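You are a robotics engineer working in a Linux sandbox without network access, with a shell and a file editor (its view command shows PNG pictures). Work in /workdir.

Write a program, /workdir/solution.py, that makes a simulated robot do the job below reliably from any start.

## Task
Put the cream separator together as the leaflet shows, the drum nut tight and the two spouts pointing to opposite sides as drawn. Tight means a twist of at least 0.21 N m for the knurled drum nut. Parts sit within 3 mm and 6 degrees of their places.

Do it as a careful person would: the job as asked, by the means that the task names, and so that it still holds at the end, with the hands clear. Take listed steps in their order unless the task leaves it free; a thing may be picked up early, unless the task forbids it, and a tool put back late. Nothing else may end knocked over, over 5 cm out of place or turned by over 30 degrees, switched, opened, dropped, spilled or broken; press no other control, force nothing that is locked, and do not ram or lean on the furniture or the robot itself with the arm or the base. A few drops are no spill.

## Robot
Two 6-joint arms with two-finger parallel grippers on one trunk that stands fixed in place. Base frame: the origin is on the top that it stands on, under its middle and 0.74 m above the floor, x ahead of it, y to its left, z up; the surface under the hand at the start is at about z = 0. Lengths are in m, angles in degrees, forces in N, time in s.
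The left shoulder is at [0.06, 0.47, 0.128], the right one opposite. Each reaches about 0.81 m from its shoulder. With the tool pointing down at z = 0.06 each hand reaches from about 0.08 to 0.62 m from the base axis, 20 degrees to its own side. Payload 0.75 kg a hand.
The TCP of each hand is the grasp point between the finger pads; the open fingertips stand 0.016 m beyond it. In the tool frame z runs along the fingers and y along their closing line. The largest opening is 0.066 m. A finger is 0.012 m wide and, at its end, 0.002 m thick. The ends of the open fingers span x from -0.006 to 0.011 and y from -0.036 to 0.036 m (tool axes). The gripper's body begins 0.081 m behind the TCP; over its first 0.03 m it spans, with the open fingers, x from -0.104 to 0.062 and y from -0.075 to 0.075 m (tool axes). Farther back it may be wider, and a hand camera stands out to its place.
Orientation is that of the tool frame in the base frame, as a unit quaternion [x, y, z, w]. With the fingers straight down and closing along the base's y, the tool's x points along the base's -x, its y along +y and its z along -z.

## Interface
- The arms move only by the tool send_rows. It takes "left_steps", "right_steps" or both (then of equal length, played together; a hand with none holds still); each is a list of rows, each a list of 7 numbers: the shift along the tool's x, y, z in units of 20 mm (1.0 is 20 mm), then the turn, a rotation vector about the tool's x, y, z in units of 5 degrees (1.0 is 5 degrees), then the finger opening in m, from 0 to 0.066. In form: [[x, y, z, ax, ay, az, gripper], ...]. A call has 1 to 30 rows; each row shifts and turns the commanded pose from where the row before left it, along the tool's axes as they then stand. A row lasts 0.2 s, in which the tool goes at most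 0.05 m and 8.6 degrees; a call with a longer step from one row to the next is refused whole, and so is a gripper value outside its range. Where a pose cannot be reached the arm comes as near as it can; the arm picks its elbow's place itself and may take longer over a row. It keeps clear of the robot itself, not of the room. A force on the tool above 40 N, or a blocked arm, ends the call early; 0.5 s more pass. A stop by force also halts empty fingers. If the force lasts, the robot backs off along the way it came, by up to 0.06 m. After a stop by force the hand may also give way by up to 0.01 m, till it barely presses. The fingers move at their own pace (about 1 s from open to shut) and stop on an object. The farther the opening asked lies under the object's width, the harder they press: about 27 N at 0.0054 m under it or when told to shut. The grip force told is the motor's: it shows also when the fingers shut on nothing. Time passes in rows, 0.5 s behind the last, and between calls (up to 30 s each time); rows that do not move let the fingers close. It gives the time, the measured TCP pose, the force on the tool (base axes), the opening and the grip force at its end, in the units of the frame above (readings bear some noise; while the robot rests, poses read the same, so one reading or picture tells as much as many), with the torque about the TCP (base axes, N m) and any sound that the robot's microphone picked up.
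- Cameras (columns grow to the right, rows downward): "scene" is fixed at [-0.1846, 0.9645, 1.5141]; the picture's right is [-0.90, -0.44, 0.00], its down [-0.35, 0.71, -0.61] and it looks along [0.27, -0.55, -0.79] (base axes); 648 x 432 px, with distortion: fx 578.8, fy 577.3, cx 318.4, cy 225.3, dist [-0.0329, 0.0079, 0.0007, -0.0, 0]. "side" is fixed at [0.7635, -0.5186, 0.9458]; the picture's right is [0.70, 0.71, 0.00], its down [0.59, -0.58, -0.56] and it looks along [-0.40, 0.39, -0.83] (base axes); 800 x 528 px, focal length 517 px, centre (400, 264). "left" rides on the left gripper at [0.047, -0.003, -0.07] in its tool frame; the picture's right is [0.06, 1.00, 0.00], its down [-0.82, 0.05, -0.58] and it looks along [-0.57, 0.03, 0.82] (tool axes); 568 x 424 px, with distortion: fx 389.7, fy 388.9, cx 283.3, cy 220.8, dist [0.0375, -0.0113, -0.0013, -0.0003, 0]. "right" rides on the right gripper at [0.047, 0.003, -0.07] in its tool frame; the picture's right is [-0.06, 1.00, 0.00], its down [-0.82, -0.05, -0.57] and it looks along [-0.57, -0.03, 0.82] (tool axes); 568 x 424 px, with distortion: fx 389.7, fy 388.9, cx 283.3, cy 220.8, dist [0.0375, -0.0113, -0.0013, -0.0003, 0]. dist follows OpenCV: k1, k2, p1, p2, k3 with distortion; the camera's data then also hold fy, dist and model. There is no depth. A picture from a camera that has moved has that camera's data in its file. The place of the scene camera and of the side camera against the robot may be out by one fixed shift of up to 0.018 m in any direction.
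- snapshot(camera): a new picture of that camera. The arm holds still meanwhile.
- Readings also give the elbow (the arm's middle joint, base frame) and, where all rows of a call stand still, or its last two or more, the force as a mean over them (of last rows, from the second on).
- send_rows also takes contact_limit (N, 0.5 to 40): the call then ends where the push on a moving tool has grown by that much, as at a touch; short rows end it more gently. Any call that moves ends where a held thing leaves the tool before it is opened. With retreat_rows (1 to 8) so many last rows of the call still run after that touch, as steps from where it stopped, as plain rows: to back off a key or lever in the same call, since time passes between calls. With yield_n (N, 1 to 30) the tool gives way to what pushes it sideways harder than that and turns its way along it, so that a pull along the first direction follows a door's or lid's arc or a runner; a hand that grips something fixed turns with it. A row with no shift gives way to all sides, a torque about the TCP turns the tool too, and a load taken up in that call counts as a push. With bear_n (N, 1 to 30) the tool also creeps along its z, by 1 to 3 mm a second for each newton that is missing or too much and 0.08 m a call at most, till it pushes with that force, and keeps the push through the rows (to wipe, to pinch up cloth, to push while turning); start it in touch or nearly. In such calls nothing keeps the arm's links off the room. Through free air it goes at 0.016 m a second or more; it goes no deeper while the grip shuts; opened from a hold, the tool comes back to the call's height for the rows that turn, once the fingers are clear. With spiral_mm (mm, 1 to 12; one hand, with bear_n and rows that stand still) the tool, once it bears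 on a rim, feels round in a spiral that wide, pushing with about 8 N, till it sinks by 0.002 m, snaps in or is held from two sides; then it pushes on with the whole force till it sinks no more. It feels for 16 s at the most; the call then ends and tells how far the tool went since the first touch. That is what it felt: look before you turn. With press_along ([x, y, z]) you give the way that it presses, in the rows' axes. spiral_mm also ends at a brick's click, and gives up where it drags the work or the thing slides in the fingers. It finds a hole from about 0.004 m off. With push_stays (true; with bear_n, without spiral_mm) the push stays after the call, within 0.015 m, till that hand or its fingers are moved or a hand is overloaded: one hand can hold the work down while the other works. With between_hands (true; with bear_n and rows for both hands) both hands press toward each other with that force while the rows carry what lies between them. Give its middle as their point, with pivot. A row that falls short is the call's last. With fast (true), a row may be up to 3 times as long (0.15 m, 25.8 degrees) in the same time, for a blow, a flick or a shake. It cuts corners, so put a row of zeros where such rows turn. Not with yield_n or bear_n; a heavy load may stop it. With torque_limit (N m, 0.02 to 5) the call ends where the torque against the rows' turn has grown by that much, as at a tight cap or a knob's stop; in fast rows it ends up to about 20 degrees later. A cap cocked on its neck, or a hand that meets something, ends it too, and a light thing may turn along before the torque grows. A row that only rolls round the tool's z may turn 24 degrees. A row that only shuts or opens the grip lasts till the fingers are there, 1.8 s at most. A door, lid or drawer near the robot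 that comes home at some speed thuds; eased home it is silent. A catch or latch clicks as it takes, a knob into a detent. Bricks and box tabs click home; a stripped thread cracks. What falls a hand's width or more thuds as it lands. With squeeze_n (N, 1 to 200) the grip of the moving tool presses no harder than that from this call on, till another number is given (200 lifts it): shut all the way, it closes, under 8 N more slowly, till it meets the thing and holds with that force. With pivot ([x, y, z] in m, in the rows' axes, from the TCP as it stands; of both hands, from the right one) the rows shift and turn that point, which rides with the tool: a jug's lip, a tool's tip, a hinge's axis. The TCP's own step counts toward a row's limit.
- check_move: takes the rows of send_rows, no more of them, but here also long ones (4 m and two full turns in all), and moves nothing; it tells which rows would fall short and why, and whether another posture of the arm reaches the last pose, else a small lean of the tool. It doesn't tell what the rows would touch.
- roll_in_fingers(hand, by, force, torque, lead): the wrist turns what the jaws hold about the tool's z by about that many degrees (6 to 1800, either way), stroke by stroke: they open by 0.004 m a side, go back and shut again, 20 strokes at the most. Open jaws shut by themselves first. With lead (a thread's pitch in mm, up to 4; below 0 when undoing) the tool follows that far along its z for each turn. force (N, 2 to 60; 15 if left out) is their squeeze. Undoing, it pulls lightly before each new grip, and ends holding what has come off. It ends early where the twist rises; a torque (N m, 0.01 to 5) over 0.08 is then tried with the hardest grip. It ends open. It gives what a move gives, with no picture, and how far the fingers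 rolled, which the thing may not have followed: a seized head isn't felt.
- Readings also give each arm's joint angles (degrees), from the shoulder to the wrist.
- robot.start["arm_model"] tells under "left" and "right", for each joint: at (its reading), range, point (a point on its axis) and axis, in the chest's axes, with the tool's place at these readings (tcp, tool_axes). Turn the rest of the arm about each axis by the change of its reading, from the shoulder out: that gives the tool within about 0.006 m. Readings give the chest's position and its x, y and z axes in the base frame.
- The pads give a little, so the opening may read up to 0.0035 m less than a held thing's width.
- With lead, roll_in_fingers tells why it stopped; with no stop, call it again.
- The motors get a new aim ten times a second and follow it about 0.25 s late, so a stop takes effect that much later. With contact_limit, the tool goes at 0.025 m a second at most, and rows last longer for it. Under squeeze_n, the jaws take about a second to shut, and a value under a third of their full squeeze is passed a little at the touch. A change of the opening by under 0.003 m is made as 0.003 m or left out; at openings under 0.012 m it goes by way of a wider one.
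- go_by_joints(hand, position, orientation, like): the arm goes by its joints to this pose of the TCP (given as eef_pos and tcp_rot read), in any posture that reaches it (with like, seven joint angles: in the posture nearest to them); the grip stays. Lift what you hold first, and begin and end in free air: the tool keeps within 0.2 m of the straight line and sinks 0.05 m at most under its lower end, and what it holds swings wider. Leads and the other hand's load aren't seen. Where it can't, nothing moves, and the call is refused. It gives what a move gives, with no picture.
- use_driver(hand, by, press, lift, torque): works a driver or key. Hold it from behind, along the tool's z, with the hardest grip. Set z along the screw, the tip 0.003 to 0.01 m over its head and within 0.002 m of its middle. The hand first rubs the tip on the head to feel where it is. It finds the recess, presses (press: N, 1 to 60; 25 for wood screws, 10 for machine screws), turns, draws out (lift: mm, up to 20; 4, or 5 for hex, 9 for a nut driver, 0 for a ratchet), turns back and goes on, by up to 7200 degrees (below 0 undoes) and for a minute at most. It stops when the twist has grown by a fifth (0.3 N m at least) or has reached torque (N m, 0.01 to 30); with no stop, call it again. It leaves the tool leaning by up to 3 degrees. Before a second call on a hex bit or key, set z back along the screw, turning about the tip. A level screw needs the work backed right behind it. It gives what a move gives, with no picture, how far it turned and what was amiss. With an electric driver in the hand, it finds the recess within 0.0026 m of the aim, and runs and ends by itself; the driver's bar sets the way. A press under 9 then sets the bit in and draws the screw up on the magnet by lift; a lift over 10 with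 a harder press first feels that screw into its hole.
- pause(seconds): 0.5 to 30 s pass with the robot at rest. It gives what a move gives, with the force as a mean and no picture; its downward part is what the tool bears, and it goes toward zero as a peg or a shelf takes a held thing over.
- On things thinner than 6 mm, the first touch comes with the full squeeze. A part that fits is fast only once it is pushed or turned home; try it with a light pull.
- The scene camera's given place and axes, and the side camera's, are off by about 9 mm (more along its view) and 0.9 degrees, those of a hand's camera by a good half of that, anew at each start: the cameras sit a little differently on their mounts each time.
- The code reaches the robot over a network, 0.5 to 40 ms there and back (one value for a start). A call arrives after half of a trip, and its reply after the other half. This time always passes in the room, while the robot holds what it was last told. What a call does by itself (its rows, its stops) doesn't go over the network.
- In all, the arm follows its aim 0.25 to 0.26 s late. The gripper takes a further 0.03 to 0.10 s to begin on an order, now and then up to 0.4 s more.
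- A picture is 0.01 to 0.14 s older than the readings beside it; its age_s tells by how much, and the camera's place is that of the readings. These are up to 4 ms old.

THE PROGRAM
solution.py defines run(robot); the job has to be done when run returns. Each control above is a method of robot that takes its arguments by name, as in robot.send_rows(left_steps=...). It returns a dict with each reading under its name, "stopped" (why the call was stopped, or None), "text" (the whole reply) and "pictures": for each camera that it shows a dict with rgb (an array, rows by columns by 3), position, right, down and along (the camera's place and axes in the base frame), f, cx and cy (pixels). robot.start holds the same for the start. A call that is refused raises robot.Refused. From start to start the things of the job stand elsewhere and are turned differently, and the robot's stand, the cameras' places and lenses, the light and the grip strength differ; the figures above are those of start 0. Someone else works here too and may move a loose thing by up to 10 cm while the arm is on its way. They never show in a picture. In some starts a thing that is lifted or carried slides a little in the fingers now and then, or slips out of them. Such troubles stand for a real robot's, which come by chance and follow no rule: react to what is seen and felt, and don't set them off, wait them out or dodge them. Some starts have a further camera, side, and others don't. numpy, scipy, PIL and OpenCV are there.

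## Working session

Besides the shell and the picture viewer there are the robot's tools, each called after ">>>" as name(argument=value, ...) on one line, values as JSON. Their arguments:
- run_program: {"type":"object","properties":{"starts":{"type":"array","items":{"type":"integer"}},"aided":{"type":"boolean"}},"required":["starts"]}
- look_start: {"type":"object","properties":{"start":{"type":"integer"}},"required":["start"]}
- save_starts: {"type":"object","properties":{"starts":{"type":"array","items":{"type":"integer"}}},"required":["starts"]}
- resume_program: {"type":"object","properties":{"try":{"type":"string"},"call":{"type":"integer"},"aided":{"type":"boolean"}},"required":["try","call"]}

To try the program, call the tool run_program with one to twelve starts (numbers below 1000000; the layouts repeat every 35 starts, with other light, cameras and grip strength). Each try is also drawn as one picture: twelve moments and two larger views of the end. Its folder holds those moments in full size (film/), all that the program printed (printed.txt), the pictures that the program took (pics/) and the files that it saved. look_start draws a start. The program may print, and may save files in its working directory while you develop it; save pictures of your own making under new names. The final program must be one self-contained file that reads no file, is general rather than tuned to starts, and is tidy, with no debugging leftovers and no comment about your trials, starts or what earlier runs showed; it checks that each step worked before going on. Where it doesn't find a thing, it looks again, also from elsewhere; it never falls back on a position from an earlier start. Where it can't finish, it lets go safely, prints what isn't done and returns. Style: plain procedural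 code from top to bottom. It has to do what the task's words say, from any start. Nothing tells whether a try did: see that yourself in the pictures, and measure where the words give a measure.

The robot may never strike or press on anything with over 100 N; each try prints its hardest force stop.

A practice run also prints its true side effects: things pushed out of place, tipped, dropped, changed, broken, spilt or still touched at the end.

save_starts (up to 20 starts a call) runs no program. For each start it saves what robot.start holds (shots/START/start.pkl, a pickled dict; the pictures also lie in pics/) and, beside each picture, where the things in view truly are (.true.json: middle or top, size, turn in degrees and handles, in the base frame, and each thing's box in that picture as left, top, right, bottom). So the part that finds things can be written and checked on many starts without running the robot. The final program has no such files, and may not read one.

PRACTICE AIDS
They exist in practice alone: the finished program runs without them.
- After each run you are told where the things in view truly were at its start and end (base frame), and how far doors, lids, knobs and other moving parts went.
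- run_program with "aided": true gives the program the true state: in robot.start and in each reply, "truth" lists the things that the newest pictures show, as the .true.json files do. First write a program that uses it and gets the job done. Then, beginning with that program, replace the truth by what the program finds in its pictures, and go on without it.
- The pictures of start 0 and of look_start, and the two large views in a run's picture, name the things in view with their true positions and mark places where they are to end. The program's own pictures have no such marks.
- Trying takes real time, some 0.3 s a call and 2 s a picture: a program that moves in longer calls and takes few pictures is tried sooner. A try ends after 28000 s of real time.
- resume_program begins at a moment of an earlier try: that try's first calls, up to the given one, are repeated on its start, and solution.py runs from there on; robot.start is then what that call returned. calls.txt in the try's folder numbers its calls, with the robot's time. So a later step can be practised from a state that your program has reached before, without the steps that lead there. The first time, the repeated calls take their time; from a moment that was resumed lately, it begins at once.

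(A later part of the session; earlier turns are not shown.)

```bash
cd /workdir; cat src/20_shapes.py src/30_vision.py src/50_model.py
```

```text
# ---------------------------------------------------------------------------------------------
# Shapes: a profile (radius, height) that is turned about the z axis, or straight edges

def shape(colour, profile=(), faint=(), edges=(), box=None, rest=0.0):
    """faint: profile corners that make no edge in a picture; box: the low and high corner of
    what stands out from the profile; rest: the height at which it is laid out."""
    profile = np.array(profile, float).reshape(-1, 2)
    radius, height = profile.max(0, initial=0)
    closed = np.vstack([profile, profile[-1:] * [1, 0], profile[:1]])
    return Record(colour=colour, profile=profile, closed=closed, faint=faint, rest=rest, radius=radius, height=height,
                  edges=np.array(edges, float).reshape(-1, 2, 3), distances=None,
                  box=None if box is None else np.array(box, float))


def polyline(*corners):
    return list(zip(corners, corners[1:]))


def mirrored(edges):
    return edges + [[(x, -y, z) for x, y, z in edge] for edge in edges]


def arc(radius, height, start, end, centre=(0, 0)):
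    return polyline(*[(centre[0] + radius * np.cos(angle), centre[1] + radius * np.sin(angle), height)
                      for angle in np.linspace(start, end, 7) * DEG])


def finger_corners(opening):
    """The outline of the finger on the tool's +y side, as its hand's camera sees it."""
    corners = np.array([[15.0, 15.1, -15], [8.8, 1.55, 16.1], [8.8, 0.05, 16.1], [-1.0, -0.1, 15.9],
                        [-17.85, 4.6, -30]])
    return corners + Y * opening / 2


SHAPES = {
    "base": shape("red", [(72.1, 0), (72.1, 6), (70.1, 8), (62, 8), (53, 65), (46.6, 65), (46.6, 70),
                          (44.8, 72), (42, 72), (42.1, 65), (14, 65), (14, 67), (0, 67)], faint=(7, 10)),
    "bottom": shape("white", [(10, 0), (10, 15), (32, 15), (32, 21), (26, 21), (25, 24), (7, 24), (7, 87),
                              (5.8, 87), (5.8, 97), (5, 97), (5, 100), (0, 100)], faint=(0, 1, 8, 9, 10)),
    "seal": shape("black", [(30, 0), (30, 4), (26.3, 4), (26.3, 0), (30, 0)], faint=(4,), rest=16),
    "distributor": shape("white", [(25, 0), (25, 1.8), (13.4, 15.4), (10, 15.3), (10, 53), (9.4, 54),
                                   (7.3, 54), (7.3, 0)], faint=(5,)),
    "disc": shape("white", [(25.5, 0), (25.5, 1.7), (13.85, 15), (10.5, 15), (10.5, 11.7), (13.85, 11.7),
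                            (24.5, 0.1)], faint=(4, 6), rest=20.7),
    "top disc": shape("yellow", [(25.5, 0), (25.5, 1.7), (13.8, 14.5), (13.8, 23.1), (10.45, 23.1),
                                 (10.45, 11.7), (13.8, 11.7), (24.5, 0.1)], faint=(5, 7), rest=20.7),
    "hood": shape("white", [(31.05, 0), (31.05, 37), (18, 52), (18, 62), (7.4, 62), (7.4, 58), (14, 58), (14, 51),
                            (27.2, 36), (27.2, 0)], faint=(5, 6, 7, 8)),
    "nut": shape("yellow", [(16, 0), (16, 14), (6.25, 14), (6.25, 0)]),
    "skim spout": shape("blue", [(51, 0), (51, 60), (46.9, 60), (46.5, 65.5), (44.9, 67), (43.3, 66.9),
                                 (43.5, 55.5), (47, 55), (47.2, 38.4), (36, 38.4), (36, 35.5)],
                        box=[(50, -9, 26), (117, 9, 49)]),
    "cream spout": shape("yellow", [(51, 0), (51, 46), (46.9, 46), (46.5, 51.5), (44.9, 53), (43.3, 52.9),
                                    (43.5, 41.5), (47, 41), (47.2, 24.4), (36, 24.4), (36, 21.5)],
                         box=[(50, -9, 10), (117, 9, 35)]),
    "chamber": shape("white", [(51, 0), (51, 38), (48.5, 38), (47, 36.5), (47, 12), (24.5, 12), (24.5, 19),
                               (22.5, 19), (21.5, 18), (21.5, 12), (0, 12)], faint=(2, 7)),
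    "float": shape("orange", [(20, 0), (20, 9.8), (8, 9.8), (8, 22.8), (7, 24), (0, 24)]),
    "bowl": shape("white", [(46.5, 0), (46.5, 8), (85.9, 35.3), (85.9, 72.1), (82.3, 72.1), (82.3, 35.4),
                            (48, 10.1), (11, 10.1), (11, 28), (7.4, 28), (6, 26.5), (6, 10)], faint=(0, 1, 11)),
    "tap": shape("black", [(5.5, 0), (5.5, 59.6), (11, 59.6), (11, 82), (9, 84), (0, 84)], faint=(1,)),
    "holder": shape("white", [(26, 0), (26.1, 5.3), (10.9, 7), (11.1, 27.6), (6.1, 27.6), (6, 5)], faint=(5,)),
    "peg": shape("blue", [(14, 0), (14, 22), (10, 36), (0, 36)]),
    "seal stand": shape("white", [(50, 0), (50, 6), (40, 16), (0, 16)]),
    "arm foot": shape("black", [(110, 0), (110, 20), (60, 20), (60, 150), (0, 150)]),
    "pole": shape("black", [(52, 0), (52, 90), (25, 90), (25, 600), (0, 600)]),
    "leaflet": shape("white", box=[(0, -212, 0), (170, 212, 305)]),
}

# Edges that tell how a thing is turned about its axis
LEAFLET_LEAN = turn(27 * DEG * Y)
MARKS = {
    "base": mirrored(arc(3.8, 11, 0, 360, (47.1, 47.1)) + arc(3.8, 11, 0, 360, (-47.1, 47.1))),
    "bottom": (polyline(*[(10.8 * x, 10.8 * y, 0) for x, y in ((1, 1), (-1, 1), (-1, -1), (1, -1), (1, 1))])
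               + mirrored([[(x, 10.8, z), (x, 10.8, z + 5)] for x in (-10.8, 10.8) for z in (0, 2, 4, 6, 8, 10)])),
    "skim spout": mirrored([[(53, y, 48), (115, y, 38)] for y in (6.3, 8.9)]),
    "cream spout": mirrored([[(53, y, 34), (115, y, 22)] for y in (6.3, 8.9)]),
    "seal": mirrored([[(-33, y, 0), (33, y, 0)] for y in (14.5, 21.7)]
                     + polyline((-36, 0, -10), (-36, 40, -10), (36, 40, -10), (36, 0, -10))),
    "leaflet": mirrored(polyline((0, 0, 2), (0, 210, 2), LEAFLET_LEAN @ (0, 210, 290))),
}


# ---------------------------------------------------------------------------------------------
# Fitting shapes in pictures

def make_view(picture):
    rgb = picture["rgb"]
    told = frame(1000 * np.array(picture["position"]), Rotation.from_matrix(
        np.array([picture["right"], picture["down"], picture["along"]]).T).as_matrix())
    return Record(rgb=rgb, told=told, pose=told, light=None, directions=None, colours=None, adjusted=False,
                  focal=np.array([picture["f"], picture.get("fy", picture["f"])]),
                  centre=np.array([picture["cx"], picture["cy"]]),
                  lens=np.array(picture.get("dist", np.zeros(5))),
                  size=np.array(rgb.shape[1::-1]), covered=np.zeros(rgb.shape[:2], np.uint8))


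def project(view, points):
    seen = local(view.pose, points)
    depth = np.maximum(seen[..., 2], 1.0)
    x, y = np.clip(seen[..., 0] / depth, -9, 9), np.clip(seen[..., 1] / depth, -9, 9)
    k1, k2, p1, p2, k3 = view.lens
    r2 = np.minimum(x * x + y * y, 1.5)
    gain = 1 + r2 * (k1 + r2 * (k2 + r2 * k3))
    return view.centre + view.focal * np.stack([x * gain + 2 * p1 * x * y + p2 * (r2 + 2 * x * x),
                                                y * gain + 2 * p2 * x * y + p1 * (r2 + 2 * y * y)], -1)


def pixel_motion(view, points):
    """For each point, the 2 x 3 matrix that tells how its pixel moves when it does."""
    seen = local(view.pose, points)
    slope = seen[:, :2] / seen[:, 2:]
    axes = view.pose[:3, :3].T
    return (axes[:2] - slope[:, :, None] * axes[2]) * (view.focal / seen[:, 2:])[:, :, None]


def pixels_on_level(view, pixels, height):
    """Where the rays of these pixels meet a level plane."""
    rays = np.c_[(pixels - view.centre) / view.focal, np.ones(len(pixels))] @ view.pose[:3, :3].T
    eye = view.pose[:3, 3]
    return eye + rays * ((height - eye[2]) / np.minimum(rays[:, 2], -1e-3))[:, None]


def in_sight(view, pixels, border=4):
    inside = ((pixels > border) & (pixels < view.size - 1 - border)).all(-1)
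    column, row = pixels[inside].astype(int).T
    inside[inside] = view.covered[row, column] == 0
    return inside


def hidden_by(profile, points, eye):
    """Which points a turned profile hides from the eye; all in the profile's own frame."""
    rays = unit(eye - points)
    rays[np.abs(rays[:, 2]) < 1e-4, 2] = 1e-4
    (r, z), (dr, dz) = profile[:-1].T, np.diff(profile, axis=0).T
    t0, t1 = (z - points[:, 2:]) / rays[:, 2:], dz / rays[:, 2:]
    x0, y0 = points[:, :1] + t0 * rays[:, :1], points[:, 1:2] + t0 * rays[:, 1:2]
    x1, y1 = t1 * rays[:, :1], t1 * rays[:, 1:2]
    a, b, c = x1 * x1 + y1 * y1 - dr * dr + 1e-30, x0 * x1 + y0 * y1 - r * dr, x0 * x0 + y0 * y0 - r * r
    square = b * b - a * c
    root = np.sqrt(np.maximum(square, 0))
    hit = np.zeros(square.shape, bool)
    for s in ((root - b) / a, (-root - b) / a):
        hit |= (square > 0) & (s >= 0) & (s <= 1) & (t0 + s * t1 > 0.5)
    return hit.any(1)


def outline(form, eye, spacing):
    """Points on the edges that a shape shows to the eye, and their tangents, in its own frame."""
    points, tangents = [], []
    reach, bearing = max(length(eye[:2]), 1e-6), np.arctan2(eye[1], eye[0])
    for index, (r, z) in enumerate(form.profile):
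        if r > 0 and index not in form.faint:
            count = int(np.clip(2 * np.pi * r / spacing, 10, 480))
            angles = bearing + (np.arange(count) + 0.5) * 2 * np.pi / count
            cos, sin = np.cos(angles), np.sin(angles)
            points.append(np.stack([r * cos, r * sin, np.full(count, z)], 1))
            tangents.append(np.stack([-sin, cos, np.zeros(count)], 1))
    lines = list(form.edges)
    for index, ((r0, z0), (r1, z1)) in enumerate(zip(form.profile, form.profile[1:])):
        if z1 - z0 > 2.5 and not {index, index + 1} <= set(form.faint):
            cosine = (r0 + (r1 - r0) * (eye[2] - z0) / (z1 - z0)) / reach
            for angle in bearing + np.array([-1, 1]) * np.arccos(cosine) if abs(cosine) < 1 else ():
                side = np.array([np.cos(angle), np.sin(angle), 0])
                lines.append((r0 * side + z0 * Z, r1 * side + z1 * Z))
    for start, end in lines:
        along, ray = end - start, unit(eye - start)
        count = int(np.clip(length(along - ray * (along @ ray)) / spacing, 1, 60))
        points.append(start + along * ((np.arange(count) + 0.5) / count)[:, None])
        tangents.append(np.tile(unit(along), (count, 1)))
    points, tangents = np.vstack(points), np.vstack(tangents)
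    shown = ~hidden_by(form.closed, points, eye) if len(form.profile) else slice(None)
    return points[shown], tangents[shown]


def unhidden(points, eye, others):
    """Which points no other thing hides from the eye."""
    shown = np.ones(len(points), bool)
    rays = eye - points
    for other in others:
        form = other.shape
        offset = carry(other.pose, Z * form.height / 2) - points
        along = np.clip((offset * rays).sum(1) / (rays * rays).sum(1), 0, 1)
        near = shown & (length(offset - along[:, None] * rays) < np.hypot(form.radius, form.height / 2))
        if near.any() and len(form.profile):
            shown[near] = ~hidden_by(form.profile, local(other.pose, points[near]), local(other.pose, eye))
    return shown


def visible_edges(view, form, pose, others=(), pixel_step=3.0):
    """Edge points of a shape that the picture should show, their normals in the picture, and the
    share of its outline that they make up."""
    eye = view.pose[:3, 3]
    spacing = pixel_step * length(carry(pose, Z * form.height / 2) - eye) / view.focal[0]
    points, tangents = outline(form, local(pose, eye), spacing)
    total = max(len(points), 1)
    points, tangents = carry(pose, points), tangents @ pose[:3, :3].T
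    keep = in_sight(view, project(view, points)) & (local(view.pose, points)[:, 2] > 10)
    keep[keep] = unhidden(points[keep], eye, others)
    points, tangents = points[keep], tangents[keep]
    along = unit(project(view, points + 0.1 * tangents) - project(view, points))
    return points, along[:, ::-1] * [1, -1], len(points) / total


def direction_maps(view):
    """For each of twelve directions, how clearly each pixel lies on an edge across it."""
    if view.directions is None:
        image = cv2.GaussianBlur(view.rgb.astype(np.float32), (0, 0), 0.6)
        gain = 0.5 / np.sqrt(cv2.blur(image, (5, 5)) + 4)
        gx, gy = cv2.Sobel(image, -1, 1, 0) * gain, cv2.Sobel(image, -1, 0, 1) * gain
        xx, xy, yy = (cv2.transform(product, np.ones((1, 3))) for product in (gx * gx, gx * gy, gy * gy))
        power = xx + yy
        strength = power / (power + 0.5 * cv2.GaussianBlur(power, (0, 0), 2.5) + 2) * (view.covered == 0)
        angle = (np.arctan2(2 * xy, xx - yy) * (128 / np.pi)).round().astype(int).astype(np.uint8)
        maps = []
        for index in range(12):
            table = (255 * np.cos(np.pi * (np.arange(256) / 256 - index / 12)) ** 8).astype(np.float32)
            maps.append(cv2.GaussianBlur(strength * cv2.LUT(angle, table), (0, 0), 1.1).astype(np.uint8))
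        view.directions = np.stack(maps)
        view.directions[:, [0, -1]] = view.directions[:, :, [0, -1]] = 0
    return view.directions


def colour_maps(view):
    """Which pixels have each of the parts' colours, against the grey of the table."""
    if view.colours is None:
        rgb = cv2.GaussianBlur(view.rgb, (0, 0), 0.8) + np.float32(6)
        sample = rgb[::6, ::6][view.covered[::6, ::6] == 0]
        tint = sample.max(1) / sample.min(1)
        grey = np.median(sample[tint < max(1.35, np.quantile(tint, 0.2))], axis=0)
        r, g, b = cv2.split(rgb / grey)
        view.colours = {"red": (r > 1.45 * g) & (g < 1.3 * b), "orange": (r > 1.3 * g) & (g > 1.2 * b),
                        "yellow": (g > 1.25 * b) & (r > 0.9 * g) & (r < 1.55 * g), "blue": b > 1.3 * r}
        plain = ~np.any(list(view.colours.values()), axis=0)
        view.colours.update(black=plain & (g < 0.7), white=plain & (g > 0.5))
    return view.colours


def both_sides(view, pixels, normals):
    """The rows and columns of the pixels on either side of an edge."""
    return [tuple(np.clip(pixels + k * normals + 0.5, 0, view.size - 1).astype(int).T[::-1]) for k in (-2, 2)]


def colour_share(view, form, fit):
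    """The share of a fit's edges that have the shape's colour on one side at least."""
    mask = colour_maps(view)[form.colour]
    return np.mean(np.any([mask[side] for side in both_sides(view, fit.pixels, fit.normals)], axis=0))


def edge_scores(view, points, normals, shifts, groups=1):
    """For each shift of the points, how well they lie on edges of the picture (0 to 1). With
    several groups of directions, a good score needs edges in each of them."""
    maps = direction_maps(view)
    layers = np.round(np.arctan2(normals[:, 1], normals[:, 0]) * 12 / np.pi).astype(np.int32) % 12
    start, motion = project(view, points) + 0.5, pixel_motion(view, points)
    column, row = (np.clip(shifts @ motion[:, k].T + start[:, k], 0, view.size[k] - 1).astype(np.int32)
                   for k in (0, 1))
    members = (layers[:, None] * groups // 12 == np.arange(groups)).astype(np.float32)
    means = maps.ravel()[(layers * view.size[1] + row) * view.size[0] + column] @ members / (members.sum(0) + 1)
    return (means / 255).prod(1) ** (1 / groups)


def ranked_poses(view, form, poses, shifts, others=()):
    """These poses, each with the best of these shifts, in the order of how well they lie on edges."""
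    ranked = []
    for pose in poses:
        points, normals, _ = visible_edges(view, form, pose, others, 6.0)
        every = len(points) // 100 + 1
        scores = edge_scores(view, points[::every], normals[::every], shifts) if len(points) >= 10 else None
        ranked.append((0.0, pose) if scores is None else (scores.max(), moved(pose, shifts[scores.argmax()])))
    return [pose for _, pose in sorted(ranked, key=lambda entry: -entry[0])]


def sight_shifts(view, pose, across, along):
    """A grid of shifts across and along the line of sight, about a pixel and a half apart."""
    ray = pose[:3, 3] - view.pose[:3, 3]
    step = max(1.5 * length(ray) / view.focal[0], across / 14)
    side = unit(np.cross(ray, view.pose[:3, 1]))
    axes = np.array([side, np.cross(unit(ray), side), unit(ray)])
    return grid(span(across, step), span(across, step), span(along, 4 * step)) @ axes


def find_edges(view, pixels, normals, width):
    """For each pixel, the offset along its normal to the most likely edge, and that edge's strength."""
    if view.light is None:
        view.light = cv2.GaussianBlur((view.rgb / np.float32(255)) ** 2.2, (0, 0), 0.6)
    offsets = span(np.ceil(2.5 * width) + 1, 0.5)
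    line = pixels[:, None] + offsets[:, None] * normals[:, None]
    beside = (normals[:, ::-1] * [1, -1])[:, None]
    colours = sum(cv2.remap(view.light, (line + k * beside).astype(np.float32), None, cv2.INTER_LINEAR,
                            borderMode=cv2.BORDER_REPLICATE) for k in (-1, 0, 1)) / 3
    change = length(colours[:, 2:] - colours[:, :-2])
    before, middle, after = change[:, :-2], change[:, 1:-1], change[:, 2:]
    offsets, strength = offsets[2:-2], 30 * middle / (colours[:, 2:-2].mean(2) + 0.002) ** 0.77
    merit = ((middle >= after) & (middle > before)) * np.sqrt(strength) * np.exp(-0.5 * (offsets / width) ** 2)
    pick = np.arange(len(pixels)), merit.argmax(1)
    a, b, c = before[pick], middle[pick], after[pick]
    fine = np.clip(0.25 * (a - c) / np.minimum(a - 2 * b + c, -1e-6), -0.5, 0.5)
    return offsets[pick[1]] + fine, strength[pick] * (merit[pick] > 0)


def spread(shift, spin):
    """The covariance of a pose that is unsure by so much along and about each axis."""
    return np.diag(np.r_[np.ones(3) * shift, np.ones(3) * spin] ** 2)


def fit_pose(view, form, pose, others=(), slack=spread(3.0, 2 * DEG), widths=(2.0, 1.5, 1.0, 1.0),
             expected=None):
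    """Draws a shape's pose onto the picture's edges, held near the expected pose by its slack.
    Gives None if too little of it is in sight."""
    start = pose if expected is None else expected
    stiffness = np.linalg.inv(slack)
    for index, width in enumerate(widths):
        if index % 2 == 0:
            points, normals, share = visible_edges(view, form, pose, others)
            if len(points) < 20:
                return None
            own = local(pose, points)
        points = carry(pose, own)
        offsets, strength = find_edges(view, project(view, points), normals, width)
        weights = 2 * np.clip((strength - 2) / 8, 0, 1) / (1 + (offsets / (0.7 * width)) ** 2) ** 2
        shift = np.einsum("ni,nij->nj", normals, pixel_motion(view, points))
        rows = np.c_[shift, np.cross(points - pose[:3, 3], shift)]
        if len(form.profile):                  # a turn about its own axis does not show
            rows[:, 3:] -= np.outer(rows[:, 3:] @ pose[:3, 2], pose[:3, 2])
        information, pull = rows.T @ (rows * weights[:, None]), rows.T @ (weights * offsets)
        back = np.r_[start[:3, 3] - pose[:3, 3], turn_between(pose, start)]
        step = np.linalg.solve(information + stiffness, pull + stiffness @ back)
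        pose = moved(pose, step[:3], step[3:])
    rest = np.linalg.solve(information + stiffness / 30, pull - information @ step)
    matched = (np.abs(offsets - rows @ step) < np.maximum(0.8, 0.25 * length(shift))) & (strength > 3)
    pixels = project(view, carry(pose, own))
    burnt_out = np.all([view.rgb[side].min(1) > 235 for side in both_sides(view, pixels, normals)], axis=0)
    return Record(pose=pose, unbiased=moved(pose, rest[:3], rest[3:]), information=information, share=share,
                  pixels=pixels, normals=normals, matched=matched,
                  quality=np.average(matched, weights=np.where(burnt_out & ~matched, 0.3, 1)))


# ---------------------------------------------------------------------------------------------
# Calibrating the arms on what their cameras see

ERROR_SIZES = np.r_[[3 * DEG] * 6, [4.0] * 3, [0.4 * DEG] * 2, [0.3] * 3, [0.2 * DEG] * 3]
PLAY = np.array([0.06, 0.06, 0.08, 0.1, 0.1, 0.1]) * DEG      # what a joint differs from view to view


def find_mount(arm, picture):
    """Measures where the hand's camera sits, from the open fingers in its picture."""
    view = make_view(picture)
    if arm.told_mount is None:
        arm.told_mount = invert(chain(arm.hand, arm.read)[0]) @ view.told
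    view.pose = arm.told_mount
    fingers = shape("black", edges=mirrored(polyline(*finger_corners(arm.width))))
    poses = ranked_poses(view, fingers, [frame(shift) for shift in grid(*[span(16, 8)] * 3)],
                         grid(*[span(4.2, 0.6)] * 3))
    fits = [fit_pose(view, fingers, pose, (), spread(5.0, 0.4 * DEG), (3, 3, 2, 2, 1.5, 1, 1, 1))
            for pose in poses[:30]]
    fit = max(filter(None, fits), key=lambda fit: fit.quality)
    if fit.quality > arm.mount_quality:
        arm.seen_mount = arm.mount = invert(fit.pose) @ arm.told_mount
        arm.mount_quality = fit.quality
        arm.blank = Record(focal=view.focal, centre=view.centre, lens=view.lens, size=view.size,
                           covered=finger_cover(view, arm))


def finger_cover(view, arm):
    """The pixels that the hand's own fingers cover."""
    bare = Record(**{**vars(view), "pose": arm.mount})
    corners = finger_corners(arm.width)
    flare = corners[0] + [[0, 60, -40], [3, 60, -14], [3, 6.3, -14]]
    root = corners[-1] + np.array([[-9, 2.5, -24], [0, 60, -24]])
    cover = np.zeros(view.rgb.shape[:2], np.uint8)
    for side in (1, -1):
        pixels = project(bare, np.vstack([flare, corners, root]) * [1, side, 1])
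        cv2.fillPoly(cover, [pixels.round().astype(np.int32)], 1)
    return cv2.dilate(cover, cv2.getStructuringElement(cv2.MORPH_ELLIPSE, (9, 9)))


def hand_view(arm, picture):
    view = make_view(picture)
    view.arm, view.q = arm, unchain(arm.hand, view.told @ invert(arm.told_mount))
    view.play, view.sightings = np.zeros(6), []
    view.pose, view.covered = camera_pose(view)[0], finger_cover(view, arm)
    return view


def camera_pose(view):
    """Where the camera was by the calibration, and its twist for each of the arm's errors."""
    arm = view.arm
    tool, axes, points = chain(arm.hand, view.q + arm.errors[:6] + view.play)
    tool = arm.stand @ tool
    camera = tool @ arm.mount
    turns = np.vstack([axes @ arm.stand[:3, :3].T, X, Y, tool[:3, :3].T])
    pivots = np.vstack([carry(arm.stand, points), [SHOULDER[arm.hand]] * 2, [camera[:3, 3]] * 3])
    twists = np.zeros((17, 6))
    twists[np.r_[:6, 9:11, 14:17]] = np.c_[np.cross(pivots, turns), turns]
    twists[6:9, :3], twists[11:14, :3] = np.eye(3), tool[:3, :3].T
    return camera, twists


def loosened(weight, ray, across, along):
    """The weight of a measured pose with some more doubt across its ray and, as a share, along it."""
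    doubts = spread(across, 0.25 * DEG)
    doubts[:3, :3] += np.outer(ray, ray) * along ** 2
    return np.linalg.solve(np.eye(6) + weight @ doubts, weight)


def make_sighting(view, thing, fit):
    """A fit as a measurement in the camera's axes, no surer than shapes are known."""
    ray = fit.pose[:3, 3] - view.pose[:3, 3]
    weight = loosened(fit.information, ray, 0.1 + 0.0004 * length(ray), 0.004)
    axes = np.kron(np.eye(2), view.pose[:3, :3])
    return Record(thing=thing, pose=invert(view.pose) @ fit.unbiased, weight=axes.T @ weight @ axes, trust=1.0)


def add_sighting(view, thing, fit):
    view.sightings.append(make_sighting(view, thing, fit))


def calibrate(w, rounds=2):
    """Adjusts the arms' errors and the places of the things that were seen standing."""
    views = [view for view in w.views if view.sightings]
    things = list({id(s.thing): s.thing for view in views for s in view.sightings}.values())
    column = {id(thing): 34 + 2 * index for index, thing in enumerate(things)}
    size = 34 + 2 * len(things)
    prior = np.r_[ERROR_SIZES, ERROR_SIZES, [300.0] * (size - 34)] ** -2
    for _ in range(rounds):
        matrix, pull, plays = np.diag(prior), np.zeros(size), []
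        pull[:34] = -prior[:34] * np.r_[w.arms["left"].errors, w.arms["right"].errors]
        for view in views:
            view.pose, twists = camera_pose(view)
            axes = np.kron(np.eye(2), view.pose[:3, :3])
            used = np.r_[17 * HANDS.index(view.arm.hand) + np.arange(17),
                         [column[id(s.thing)] + k for s in view.sightings for k in (0, 1)]]
            block, force = np.zeros((len(used),) * 2), np.zeros(len(used))
            for index, sighting in enumerate(view.sightings):
                pose = view.pose @ sighting.pose
                gap = np.r_[sighting.thing.pose[:3, 3] - pose[:3, 3], pose[1, 2], -pose[0, 2], 0]
                rows = np.zeros((len(used), 6))
                rows[:17] = twists
                rows[:17, :3] += np.cross(twists[:, 3:], pose[:3, 3])
                rows[17 + 2 * index:19 + 2 * index, :2] = -np.eye(2)
                weight = axes @ sighting.weight @ axes.T
                if view.adjusted:
                    sighting.trust = 1 / (1 + gap @ weight @ gap / 16)
                weighted = rows @ weight * sighting.trust
                block, force = block + weighted @ rows.T, force + weighted @ gap
            play = np.linalg.solve(block[:6, :6] + np.diag(PLAY ** -2),
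                                   np.c_[force[:6] - view.play / PLAY ** 2, block[:6]])
            matrix[np.ix_(used, used)] += block - block[:, :6] @ play[:, 1:]
            pull[used] += force - block[:, :6] @ play[:, 0]
            plays.append((used, play))
        spreads = np.linalg.inv(matrix)
        step = spreads @ pull
        for view, (used, play) in zip(views, plays):
            view.play, view.adjusted = view.play + play[:, 0] - play[:, 1:] @ step[used], True
        for thing in things:
            thing.pose[:2, 3] += step[column[id(thing)]:][:2]
        for index, arm in enumerate(w.arms.values()):
            own = slice(17 * index, 17 * index + 17)
            errors = arm.errors = arm.errors + step[own]
            shoulder = frame(SHOULDER[arm.hand])
            arm.stand = moved(shoulder, errors[6:9], np.r_[errors[9:11], 0]) @ invert(shoulder)
            arm.mount = moved(arm.seen_mount, errors[11:14], errors[14:17])
    w.spreads, w.columns = spreads, column
    for view in w.views:
        view.pose = camera_pose(view)[0]
        view.arm.offsets = view.arm.errors[:6] + view.play


def doubt(w, view, thing):
    """How far a thing may be from where a view should show it, by what the calibration knows."""
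    twists = camera_pose(view)[1]
    rows = np.zeros((len(w.spreads), 3))
    rows[17 * HANDS.index(view.arm.hand):][:17] = twists[:, :3] + np.cross(twists[:, 3:], thing.pose[:3, 3])
    if id(thing) in w.columns:
        rows[w.columns[id(thing)]:][:2, :2] = -np.eye(2)
    return 2 + 2.5 * np.sqrt(np.linalg.eigvalsh(rows.T @ w.spreads @ rows).max())
```

```bash
cd /workdir; cat src/60_finding.py src/65_looking.py
```

```text
# ---------------------------------------------------------------------------------------------
# Finding things

TABLE = np.array([[-40.0, -680.0], [760.0, 600.0]])           # where a thing can be reached at all
MIDDLE = np.array([370.0, -30.0, 0.0])                        # where both hands reach well
LOOSE_FIT = spread(8.0, 4 * DEG)


def make_thing(name, pose, state="standing"):
    return Record(name=name, shape=SHAPES[name], pose=pose, state=state, hits=0.0, misses=0, turned=False, tried=[])


def convincing(view, form, fit, quality=0.55):
    return fit is not None and fit.quality > quality and colour_share(view, form, fit) > 0.55


def all_round(fit):
    """Whether edges of all directions bear a fit out, and not only one or two long lines."""
    groups = (np.arctan2(*fit.normals.T) % np.pi * 3.99 / np.pi).astype(int)
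    return ((np.bincount(groups, fit.matched, 4) + 1) / (np.bincount(groups, minlength=4) + 2)).min() > 0.3


def merit(fit):
    """Ranks fits that differ in how much of a shape they cover."""
    return fit.quality * np.sqrt(fit.share) * len(fit.pixels) ** 0.15


def upright(pose, form):
    return frame([pose[0, 3], pose[1, 3], form.rest])


def end_for_end(thing):
    """The pose of a thing that is turned over where it is."""
    return thing.pose @ frame(Z * thing.shape.height, turn(np.pi * X))


def locate(view, form, pose, reach, others=()):
    """Fits a shape that is within reach of this pose. A fit from the pose itself is preferred."""
    widths = (2.5, 2, 1.5, 1.5, 1, 1)
    direct = fit_pose(view, form, pose, others, LOOSE_FIT, widths)
    if direct and direct.quality > 0.85:
        return direct
    tilts = grid(*[span(min(reach / 6, 6), 3) * DEG] * 2, [0])
    while True:
        shifts = sight_shifts(view, pose, reach, reach)
        pose = ranked_poses(view, form, [moved(pose, spin=tilt) for tilt in tilts], shifts, others)[0]
        if reach < 12:
            break
        reach /= 3
    found = fit_pose(view, form, pose, others, LOOSE_FIT, widths)
    return found if not direct or (found and found.quality > direct.quality + 0.03) else direct


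def best_fit(view, form, fit, poses, shifts, others=()):
    """The best of a given fit and of those that begin at these poses and shifts."""
    rivals = [fit_pose(view, form, pose, others, LOOSE_FIT, (4, 4, 3, 2, 1.5, 1.5, 1, 1))
              for pose in ranked_poses(view, form, poses, shifts, others)[:8]]
    return max(filter(None, [fit, *rivals]), default=None,
               key=lambda rival: (rival.quality - (0.27 if rival is fit else 0.3)) * len(rival.pixels))


def red_place(view):
    """Where a view shows a large red patch in the middle of the table, if it does."""
    red = cv2.morphologyEx((colour_maps(view)["red"] & (view.covered == 0)).astype(np.uint8),
                           cv2.MORPH_CLOSE, np.ones((15, 15)))
    _, _, stats, centres = cv2.connectedComponentsWithStats(red)
    places = pixels_on_level(view, centres[1:], SHAPES["base"].height / 2)
    areas = stats[1:, 4] * (length(places - view.pose[:3, 3]) / view.focal[0]) ** 2
    areas[length(places - MIDDLE) > 230] = 0
    return places[areas.argmax()] * [1, 1, 0] if areas.max(initial=0) > 2500 else None


def sight_base(view, place):
    """Fits the base near this place in a view, which need not be calibrated yet."""
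    fit = locate(view, SHAPES["base"], frame(place), 40)
    return fit if convincing(view, SHAPES["base"], fit) and fit.share > 0.7 else None


def sight_known(w, view, target=None):
    """Measures the things that the view should show, and counts for each whether it does."""
    for thing in present(w):
        if (thing.state in ("held", "loose") or length(thing.pose[:3, 3] - view.pose[:3, 3]) > 560
                or sighting_of(view, thing)):
            continue
        others = present(w, thing)
        share = visible_edges(view, thing.shape, thing.pose, others)[2]
        if share < (0.1 if thing is target else 0.25 if thing.state == "seated" else 0.45):
            continue
        reach = doubt(w, view, thing)
        fit = locate(view, thing.shape, thing.pose, reach, others)
        if (convincing(view, thing.shape, fit, 0.45 if thing is target else 0.55)
                and length((fit.pose - thing.pose)[:2, 3]) < 4 + 2 * reach):
            add_sighting(view, thing, fit)
            thing.hits, thing.misses = thing.hits + fit.quality * fit.share, 0
        elif share > 0.8:
            thing.misses += 1


def sighting_of(view, thing):
    return next((sighting for sighting in view.sightings if sighting.thing is thing), None)


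def candidates(view, form, free, stances):
    """The poses at which a shape lies best on the view's edges, the best first. Each is one of
    these stances, shifted over the table."""
    middles, eye, found = [carry(stance, Z * form.height / 2) for stance in stances], view.pose[:3, 3], []
    level, wanted = np.mean(middles, 0)[2], free & (direction_maps(view).max(0) > 70)
    for pixel in grid(np.arange(36, view.size[0] + 26, 71), np.arange(36, view.size[1] + 26, 71)):
        centre = pixels_on_level(view, pixel[None], level)[0]
        far = length(centre - eye)
        margin = 36 + form.radius * view.focal[0] / far * 0.7
        (left, top), (right, bottom) = np.maximum(pixel - margin, 0).astype(int), (pixel + margin).astype(int)
        if far > 600 or wanted[top:bottom, left:right].sum() < 25:
            continue
        shifts = pixels_on_level(view, pixel + grid(span(36, 2), span(36, 2)), level) - centre
        for stance, middle in zip(stances, middles):
            pose = moved(stance, (centre - middle) * [1, 1, 0])
            points, tangents = outline(form, local(pose, eye), 5 * far / view.focal[0])
            if len(points) < 10:
                continue
            pick = np.linspace(0, len(points) - 1, 70).astype(int)
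            points, tangents = carry(pose, points[pick]), tangents[pick] @ pose[:3, :3].T
            normals = unit(project(view, points + 0.1 * tangents) - project(view, points))[:, ::-1] * [1, -1]
            scores = edge_scores(view, points, normals, shifts, 4)
            for _ in range(2):
                best = scores.argmax()
                found.append((scores[best], moved(pose, shifts[best])))
                scores[length(shifts - shifts[best]) < form.radius] = 0
    return [pose for score, pose in sorted(found, key=lambda entry: -entry[0])
            if score > 0.15 and (pose[:2, 3] > TABLE[0]).all() and (pose[:2, 3] < TABLE[1]).all()]


def apart(form, poses, count, each=1):
    """The first so many of these poses, with no more than some of them, all leaning differently,
    at any one place."""
    kept, places, axes = [], np.zeros((0, 3)), np.zeros((0, 3))
    for pose in poses:
        place = carry(pose, Z * form.height / 2)
        there = length(places - place) < form.radius
        if there.sum() < each and (axes[there] @ pose[:3, 2] < np.cos(12 * DEG)).all():
            kept, places, axes = kept + [pose], np.vstack([places, place]), np.vstack([axes, pose[:3, 2]])
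        if len(kept) == count:
            break
    return kept


def unexplained(view, colour):
    """Which pixels have this colour and show neither a finger nor a thing that the view measured."""
    free = (view.covered == 0).astype(np.uint8)
    for sighting in view.sightings:
        points = visible_edges(view, sighting.thing.shape, sighting.thing.pose)[0]
        if len(points) and colour in ("white", "black", sighting.thing.shape.colour):
            hull = cv2.convexHull(project(view, points).astype(np.int32))
            cv2.polylines(cv2.fillConvexPoly(free, hull, 0), [hull], True, 0, 9)
    return (free > 0) & colour_maps(view)[colour]


def overlap(first, second):
    """Whether two things claim the same place. The tap may stand on its holder."""
    return (length((first.pose - second.pose)[:2, 3]) < 0.8 * (first.shape.radius + second.shape.radius)
            and {first.name, second.name} != {"tap", "holder"})


def sight_new(w, view, names):
    """Looks for things of these kinds in a calibrated view and adds them to the known ones."""
    known, found = present(w), []
    for name in names:
        form = SHAPES[name]
        poses = candidates(view, form, unexplained(view, form.colour), [frame(Z * form.rest)])
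        for pose in apart(form, poses, 12 if name == "disc" else 3):
            thing = make_thing(name, pose)
            if any(overlap(thing, s.thing) and s.thing.hits > 1.5 for s in view.sightings):
                continue
            others = [other for other in known if not overlap(thing, other)]
            fit = locate(view, form, thing.pose, 5, others)
            if (convincing(view, form, fit, 0.6) and fit.share > 0.55 and lean_of(fit.pose) < 7 * DEG
                    and abs(fit.pose[2, 3] - form.rest) < 12):
                thing.pose, thing.hits = upright(fit.pose, form), fit.quality * fit.share
                found.append((merit(fit), thing, fit))
    for _, thing, fit in sorted(found, key=lambda entry: -entry[0]):
        rivals = [other for other in present(w) if other.state != "held" and overlap(thing, other)]
        if all(other.misses and (other.hits < 1.5 or other.name == thing.name) for other in rivals):
            for other in rivals:
                other.state = "gone"
            w.things.append(thing)
            add_sighting(view, thing, fit)


def lowest(form, pose):
    """The height of a shape's lowest point."""
    return pose[2, 3] + (form.profile @ [-np.sin(lean_of(pose)), pose[2, 2]]).min()


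def grounded(view, form, pose):
    """A fitted pose, brought nearer along the line of sight if it lies below the table."""
    sunk, ray = min(lowest(form, pose), 0), pose[:3, 3] - view.pose[:3, 3]
    return moved(pose, ray * sunk / (view.pose[2, 3] - sunk))


def foreign(w, view, name):
    """Which pixels have a part's colour, and show no channel or edge of a known thing, nor the
    leaflet above where the part can cover it. Edges that hardly fit a part of the same kind are
    left, as another may lie on that."""
    known = np.zeros(view.covered.shape, np.uint8)
    for thing in present(w) + [w.leaflet]:
        fit = thing is not w.leaflet and fit_pose(view, thing.shape, thing.pose, present(w, thing))
        if fit and (thing.name != name or fit.quality > 0.72):
            known[tuple(np.clip(fit.pixels + 0.5, 0, view.size - 1).astype(int).T[::-1])] = 1
        if thing.shape.box is not None:
            points = carry(thing.pose, box_points(thing.shape.box))
            above = SHAPES[name].radius * 2 if thing is w.leaflet else 8
            points = points[(points[:, 2] > above) & (local(view.pose, points)[:, 2] > 10)]
            if len(points):
                cv2.fillConvexPoly(known, cv2.convexHull(project(view, points).astype(np.int32)), 1)
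    tinted = colour_maps(view)[SHAPES[name].colour].astype(np.uint8)
    return (cv2.dilate(tinted, np.ones((7, 7))) > cv2.dilate(known, np.ones((5, 5)))) & (view.covered == 0)


def shrunk(view, free, scale):
    """A smaller copy of a view, in which only edges on the free pixels count."""
    size = (view.size * scale).astype(int)
    rgb, shown = (cv2.resize(image, size, interpolation=cv2.INTER_AREA) for image in (view.rgb, free.astype(np.uint8)))
    return Record(rgb=rgb, covered=1 - shown, directions=None, pose=view.pose, size=size,
                  focal=view.focal * size / view.size, centre=(view.centre + 0.5) * size / view.size - 0.5,
                  lens=view.lens)


def stances_of(name, step):
    """The ways in which a part may lie on something, so many degrees apart. A tall part does not
    stay on its head, nor can a dish be taken so, and a ring looks the same from both sides."""
    form = SHAPES[name]
    never_on_head = form.height > 2.1 * form.radius or name in ("chamber", "bowl")
    most = 91 if name in ("seal", "nut") else 116 if never_on_head else 181
    poses = [frame(rotation=turn(lean * np.array([np.cos(way), np.sin(way), 0])))
             for lean in np.arange(0, most, step) * DEG
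             for way in np.linspace(0, 2 * np.pi, int(360 / step * np.sin(lean)) + 1, endpoint=False)]
    return [raised(pose, 6 - lowest(form, pose)) for pose in poses]


def fallen_fits(w, view, name, near=None):
    """The fits of a part in any posture to what no known thing explains in a view, the best first.
    Near a given place the search is finer."""
    form, free, fits = SHAPES[name], foreign(w, view, name), []
    size = np.hypot(form.radius, form.height / 2)
    if near is None:
        stances, scale = stances_of(name, 10), 0.07 * view.pose[2, 3] / size
    else:
        far, pixels = length(near - view.pose[:3, 3]), grid(*map(np.arange, view.size))
        free &= length(pixels - project(view, near)).reshape(view.size).T < (size + 25) * view.focal[0] / far
        stances, scale = stances_of(name, 7.5), 0.085 * far / size
    small = shrunk(view, free, min(scale, 1))
    poses = [pose for pose in candidates(small, form, small.covered == 0, stances)
             if gaps_to(w.leaflet, carry(pose, Z * form.height / 2)) > 0]
    for pose in apart(form, poses, 24, 6 if near is None else 16):
        middle = carry(pose, Z * form.height / 2)
        leans = [turned_about(pose, middle, pose[:3, :3] @ lean) for lean in grid(*[span(6, 3) * DEG] * 2, [0])]
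        fit = best_fit(view, form, None, leans, sight_shifts(view, pose, 0.12 * size + 2, 20), present(w))
        fit = fit and locate(view, form, fit.pose, 4, present(w))
        if convincing(view, form, fit) and all_round(fit) and fit.share > 0.45 and -22 < lowest(form, fit.pose) < 50:
            fit.pose = grounded(view, form, fit.pose)
            fits.append(fit)
    return sorted(fits, key=lambda fit: -merit(fit))


def mark_scores(w, views, name, poses):
    """How well a thing's marks lie on edges of these views at each of these poses."""
    edges = np.array(MARKS[name], float)
    counts = np.clip(length(edges[:, 1] - edges[:, 0]) / 6, 1, 14).astype(int)
    points = np.vstack([start + (end - start) * ((np.arange(count) + 0.5) / count)[:, None]
                        for (start, end), count in zip(edges, counts)])
    tangents = np.repeat(unit(edges[:, 1] - edges[:, 0]), counts, axis=0)
    poses = np.array(poses)
    points = np.einsum("pij,nj->pni", poses[:, :3, :3], points) + poses[:, None, :3, 3]
    tangents = np.einsum("pij,nj->pni", poses[:, :3, :3], tangents)
    total, count = np.zeros(len(poses)), np.zeros(len(poses))
    for view in views:
        pixels = project(view, points)
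        shown = in_sight(view, pixels) & (local(view.pose, points)[..., 2] > 10)
        if len(poses) < 1000:
            shown[shown] = unhidden(points[shown], view.pose[:3, 3], present(w))
        along = project(view, points[shown] + 0.1 * tangents[shown]) - pixels[shown]
        layers = np.round(np.arctan2(-along[:, 0], along[:, 1]) * 12 / np.pi).astype(int) % 12
        column, row = (pixels[shown] + 0.5).astype(int).T
        scores = np.zeros(shown.shape)
        scores[shown] = direction_maps(view)[layers, row, column] / 255
        if SHAPES[name].colour in ("blue", "yellow"):
            tinted = cv2.dilate(colour_maps(view)[SHAPES[name].colour].astype(np.uint8), np.ones((5, 5)))
            scores[shown] *= tinted[row, column]
        total, count = total + scores.sum(1), count + shown.sum(1)
    return total / (count + 0.7 * points.shape[1])


def find_yaw(w, thing, views):
    """Turns a thing about its axis to where its marks are seen. Tells whether they are, clearly."""
    yaws = span(45 if thing.name in ("base", "bottom") else 180, 1) * DEG
    scores = mark_scores(w, views, thing.name, [thing.pose @ frame(rotation=turn(yaw * Z)) for yaw in yaws])
    best = yaws[scores.argmax()]
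    near = np.abs(wrap(yaws - best)) < 3.5 * DEG
    if scores.max() < max(0.1, 2 * np.median(scores)):
        return False
    yaw = best + np.average(wrap(yaws - best)[near], weights=scores[near] ** 3)
    thing.pose[:3, :3], thing.turned = thing.pose[:3, :3] @ turn(yaw * Z), True
    return True


def find_leaflet(w, views):
    """Finds the leaflet's stand from its foot and side edges."""
    def best(places, count):
        poses = [frame([x, y, 0], turn(yaw * DEG * Z)) for x, y, yaw in places]
        return places[np.argsort(-mark_scores(w, views, "leaflet", poses))[:count]]

    views = [view for view in views if view.pose[0, 2] > 0]
    lines = best(grid(np.arange(480, 760, 2), [0], span(24, 1)), 12)
    places = np.vstack([line + grid([0], span(200, 2), [0]) @ turn(line[2] * DEG * Z).T for line in lines])
    x, y, yaw = best(places, 1)[0]
    return make_thing("leaflet", frame([x, y, 0], turn(yaw * DEG * Z) @ LEAFLET_LEAN))


# ---------------------------------------------------------------------------------------------
# Looking around

CAMERA = np.array([47.0, 0.0, -70.0])                         # in the tool's frame
SIGHT = unit(np.array([-0.42, 0.0, 0.9]))                     # from the camera past the fingertips
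CELLS = np.array([cell for cell in grid(np.arange(0, 750, 30), np.arange(-660, 601, 30), [25])
                  if 130 < min(length((cell - shoulder)[:2]) for shoulder in SHOULDER.values()) < 700])


def snapshot(w, arm):
    picture = w.robot.snapshot(camera=arm.hand)["pictures"][arm.hand]
    if arm.mount_quality < 0.93 and arm.width > WIDE - 1:
        find_mount(arm, picture)
    for view in w.views:
        view.light = view.directions = view.colours = None
    w.views.append(hand_view(arm, picture))
    return w.views[-1]


def forget_pictures(w):
    for view in w.views:
        view.rgb = view.light = view.directions = view.colours = view.covered = None


def missing(w):
    """The kinds of things of which not all are known for sure."""
    names = [step.name for step in STEPS] + ["holder"]
    sure = [thing.name for thing in present(w)
            if thing.state != "standing" or (thing.hits > 1.2 and thing.misses < 2)]
    return [name for name in dict.fromkeys(names) if sure.count(name) < names.count(name)]


def forget(w, thing):
    """Notes that a thing has left its place. What it was laid out on stays behind."""
    if thing.state != "standing" or thing.hits > 1.2:
        w.last_seen[thing.name] = thing.pose
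        if thing.state == "standing" and thing.shape.rest:
            stand = "seal stand" if thing.name == "seal" else "peg"
            w.fixtures.append(make_thing(stand, frame(thing.pose[:3, 3] * [1, 1, 0])))
    thing.state = "gone"


def weed(w):
    """Drops the things that were seen by mistake, or twice, or have turned up elsewhere."""
    standing = [thing for thing in present(w, w.base) if thing.state == "standing"]
    for thing in sorted(standing, key=lambda thing: thing.hits):
        kin = [other for other in present(w, thing) if other.name == thing.name]
        surplus = sum(other.hits > 1.2 and not other.misses for other in kin) >= max(
            sum(step.name == thing.name for step in STEPS), 1)
        if (thing.misses > 1.1 * thing.hits or (surplus and (thing.misses or thing.hits < 1.2))
                or any(other.state == "standing" and overlap(thing, other) for other in kin)):
            forget(w, thing)


def study(w, view, target=None):
    """Measures all that a view shows, looks in it for what is missing, and calibrates the arm.
    Once the survey is over, a missing part is no longer expected on a stand."""
    sight_known(w, view, target)
    calibrate(w)
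    weed(w)
    names = [name for name in missing(w) if not (w.leaflet and SHAPES[name].rest)]
    if names:
        sight_new(w, view, names)
        calibrate(w)
    return view


def looking_at(target, axes, distance):
    return frame(target - axes @ (CAMERA + distance * SIGHT), axes)


def bearing_of(arm, place):
    offset = place - SHOULDER[arm.hand]
    return np.arctan2(offset[1], offset[0])


def view_from(w, arm, pose):
    """The view that the open hand would have at this pose; None if it cannot get there."""
    q = joints_for(arm, pose)
    if q is None or joint_room(arm, q) < 3 * DEG or room(w, arm, [q], hand_points(WIDE))[0] < 18:
        return None
    return Record(**vars(arm.blank), pose=pose @ arm.mount, q=q, arm=arm, tool=pose)


def picture_from(w, arm, pose):
    """Takes a picture with the open hand at this pose. It opens on the way if there is room for that."""
    if room(w, arm, [true_joints(arm)], hand_points(WIDE))[0] > 5:
        arm.opening = WIDE
    travel(w, arm, pose)
    if arm.opening < WIDE:
        set_fingers(w, arm, WIDE)
    return snapshot(w, arm)


def look_from(w, place):
    """Takes a picture from a place that view_from gave; None if the hand does not get there."""
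    try:
        return picture_from(w, take_turn(w, place.arm), place.tool)
    except Mishap:
        return None


def look_closely(w, arm, thing, yaw, tilt, level=0.5, back=0.0):
    """Takes a picture of a thing from close by, with the hand turned about like this if it can be.
    The camera aims at this share of the thing's height and stands so much farther back."""
    form, best = thing.shape, (np.inf, None)
    target = carry(thing.pose, Z * form.height * level)
    near = 125 + 1.2 * form.radius + 0.45 * form.height + back
    options = grid(span(180, 30) * DEG, np.arange(-12, 61, 12) * DEG, (0, 40, 100))
    costs = np.abs(options - [0, tilt, 0]) @ [1 / (30 * DEG), 1 / (16 * DEG), 1 / 40]
    for cost, (swing, lean, farther) in sorted(zip(costs, options), key=lambda entry: entry[0]):
        if cost >= best[0]:
            break
        view = view_from(w, arm, looking_at(target, pointing(yaw + swing, lean), near + farther))
        if view:
            share = visible_edges(view, form, thing.pose, present(w, thing))[2]
            best = min(best, (cost + 12 * max(0.8 - share, 0), view.tool), key=lambda entry: entry[0])
    if best[1] is None:
        raise Mishap(f"the {thing.name} cannot be looked at")
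    return picture_from(w, arm, best[1])


def coverage(w, view):
    """How well a view shows each cell of the table, from 0 to 0.9."""
    eye, shown = view.pose[:3, 3], local(view.pose, CELLS)[:, 2] > 0
    for offset in (22 * X, -22 * X, 22 * Y, -22 * Y):
        shown &= in_sight(view, project(view, CELLS + offset))
    shown[shown] = unhidden(CELLS[shown], eye, [thing for thing in present(w) if thing.shape.height > 50])
    return shown * np.clip((600 - length(CELLS - eye)) / 200, 0, 0.9)


def lookouts(w, arm):
    """Views of the table from all over an arm's reach."""
    inward, views = -np.sign(SHOULDER[arm.hand][1]), []
    for bearing, yaw in grid(np.arange(-45, 91, 15) * inward, (-45, 0, 45)) * DEG:
        for reach, height, tilt in ((190, 220, -22), (260, 250, -12), (350, 260, -8), (440, 240, -6),
                                    (480, 230, 2), (360, 340, 0)):
            view = view_from(w, arm, around_shoulder(arm, bearing, reach, height, yaw, tilt * DEG))
            if view:
                view.shown = coverage(w, view)
                views.append(view)
    return views


def search(w, found, unseen, limit):
    """Looks over the table, first where most is unseen, until found is true of a view."""
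    places = [view for arm in w.arms.values() for view in lookouts(w, arm)]

    def worth(place):
        way = np.abs(place.q - true_joints(place.arm)).max() / (40 * DEG)
        return place.shown @ unseen / (3 + way + 4 * (place.arm is not w.working))

    for _ in range(min(limit, len(places))):
        view = look_from(w, places.pop(int(np.argmax([worth(place) for place in places]))))
        if view and found(study(w, view)):
            return
        unseen = unseen * (1 - coverage(w, view)) if view else unseen
        for thing in present(w):
            if thing.state == "standing" and thing.hits <= 1.2 and not thing.misses:
                unseen[length((CELLS - thing.pose[:3, 3])[:, :2]).argmin()] += 4


def confirmed_pose(w, name, views, fits):
    """Of these fits to the last view, the pose that the first view bears out best, if any."""
    form, best = SHAPES[name], (0, None)
    for fit in fits:
        if not (convincing(views[-1], form, fit, 0.55) and all_round(fit) and fit.share > 0.45
                and lowest(form, fit.pose) > -9):
            continue
        pose = grounded(views[-1], form, fit.pose)
        back = fit_pose(views[0], form, pose, present(w), spread(2.0, 2 * DEG))
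        known = any(length((other.pose - pose)[:3, 3]) < 6 and other.pose[:3, 2] @ pose[:3, 2] > 0.98
                    for other in present(w))
        if convincing(views[0], form, back, 0.5) and length((back.pose - pose)[:3, 3]) < 6 and not known:
            best = max(best, (merit(fit) + merit(back) + 0.05 * pose[2, 2], pose), key=lambda entry: entry[0])
    return best[1]


def sight_fallen(w, view, name):
    """Looks in a view for a part that lies anyhow, and makes sure of it from close by and from another
    side. The nut's ends look alike, so it is taken to point as it did last."""
    form, fits = SHAPES[name], fallen_fits(w, view, name)
    for pose in apart(form, [fit.pose for fit in fits if merit(fit) > 1.15], 2):
        thing, middle = make_thing(name, pose, "loose"), carry(pose, Z * form.height / 2)
        yaw = np.arctan2(*(middle - view.pose[:3, 3])[1::-1])
        yaw += 50 * DEG * np.sign(wrap(bearing_of(view.arm, middle) - yaw))
        try:
            close = study(w, look_closely(w, view.arm, thing, yaw, 24 * DEG, back=20))
        except Mishap:
            continue
        if name not in missing(w):
            return
        rivals = [locate(close, form, fit.pose, 11, present(w)) for fit in fits
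                  if length((fit.pose - pose)[:3, 3]) < 2 * form.radius]
        thing.pose = confirmed_pose(w, name, (view, close), rivals + fallen_fits(w, close, name, middle))
        if thing.pose is not None:
            if name == "nut" and thing.pose[:3, 2] @ w.last_seen[name][:3, 2] < -0.5:
                thing.pose = end_for_end(thing)
            return w.things.append(thing)


def find_again(w, name, limit):
    """Searches for a part that has fallen or was moved, first around where it was last."""
    def found(view):
        if name in missing(w):
            sight_fallen(w, view, name)
        return name not in missing(w)

    way = length((CELLS - w.last_seen[name][:3, 3])[:, :2])
    search(w, found, 0.02 + np.exp(-(way / 110) ** 2), limit)


def find_base(w, arm, guess):
    """Looks at the base from three sides, which gives the arm its first calibration. Until then
    the hand aims by where its own pictures show red."""
    seen, options = [], grid(span(48, 12), (6, 14, 22, 30)) * DEG
    for attempt in range(16):
        if guess is None:
            guess = MIDDLE + [-40 * (attempt // 6), 120 * np.sin(2 * attempt), 0]
        side = np.array([(0, 22), (48, 6), (-48, 6)][(attempt + len(seen)) // 2 % 3]) * DEG
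        poses = [looking_at(guess + 40 * Z, pointing(bearing_of(arm, guess) + swing, tilt), 255)
                 for swing, tilt in options[np.argsort(length(options - side))]]
        place = next(filter(None, (view_from(w, arm, pose) for pose in poses)), None)
        view = place and look_from(w, place)
        guess = view and red_place(view)
        fit = guess is not None and sight_base(view, guess)
        if fit:
            if w.base is None:
                w.base = make_thing("base", upright(fit.pose, SHAPES["base"]), "seated")
                w.things.append(w.base)
            add_sighting(view, w.base, fit)
            calibrate(w, 3)
            seen, guess = seen + [view], w.base.pose[:3, 3]
        if len(seen) == 3:
            break
    if len(seen) < 2:
        raise Mishap(f"the {arm.hand} hand does not find the base")
    for view in seen:
        study(w, view)


def survey(w):
    """Calibrates both arms and finds the base, the leaflet and the parts."""
    for arm in w.arms.values():
        travel(w, arm, around_shoulder(arm, arm.read[0], 260, 260))
        park(w, arm)
    guess = red_place(make_view(w.robot.snapshot(camera="scene")["pictures"]["scene"]))
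    for arm in w.arms.values():
        find_base(w, arm, w.base.pose[:3, 3] if w.base else guess)
    unseen = np.prod([1 - coverage(w, view) for view in w.views], axis=0)
    search(w, lambda view: not set(missing(w)) - {"holder"}, unseen, 24)
    for thing in present(w):
        if thing.name in MARKS and thing.name != "bottom":
            find_yaw(w, thing, [view for view in w.views if sighting_of(view, thing)])
    w.leaflet, w.floor = find_leaflet(w, w.views), 0.0
    w.fixtures.append(w.leaflet)
    forget_pictures(w)
```

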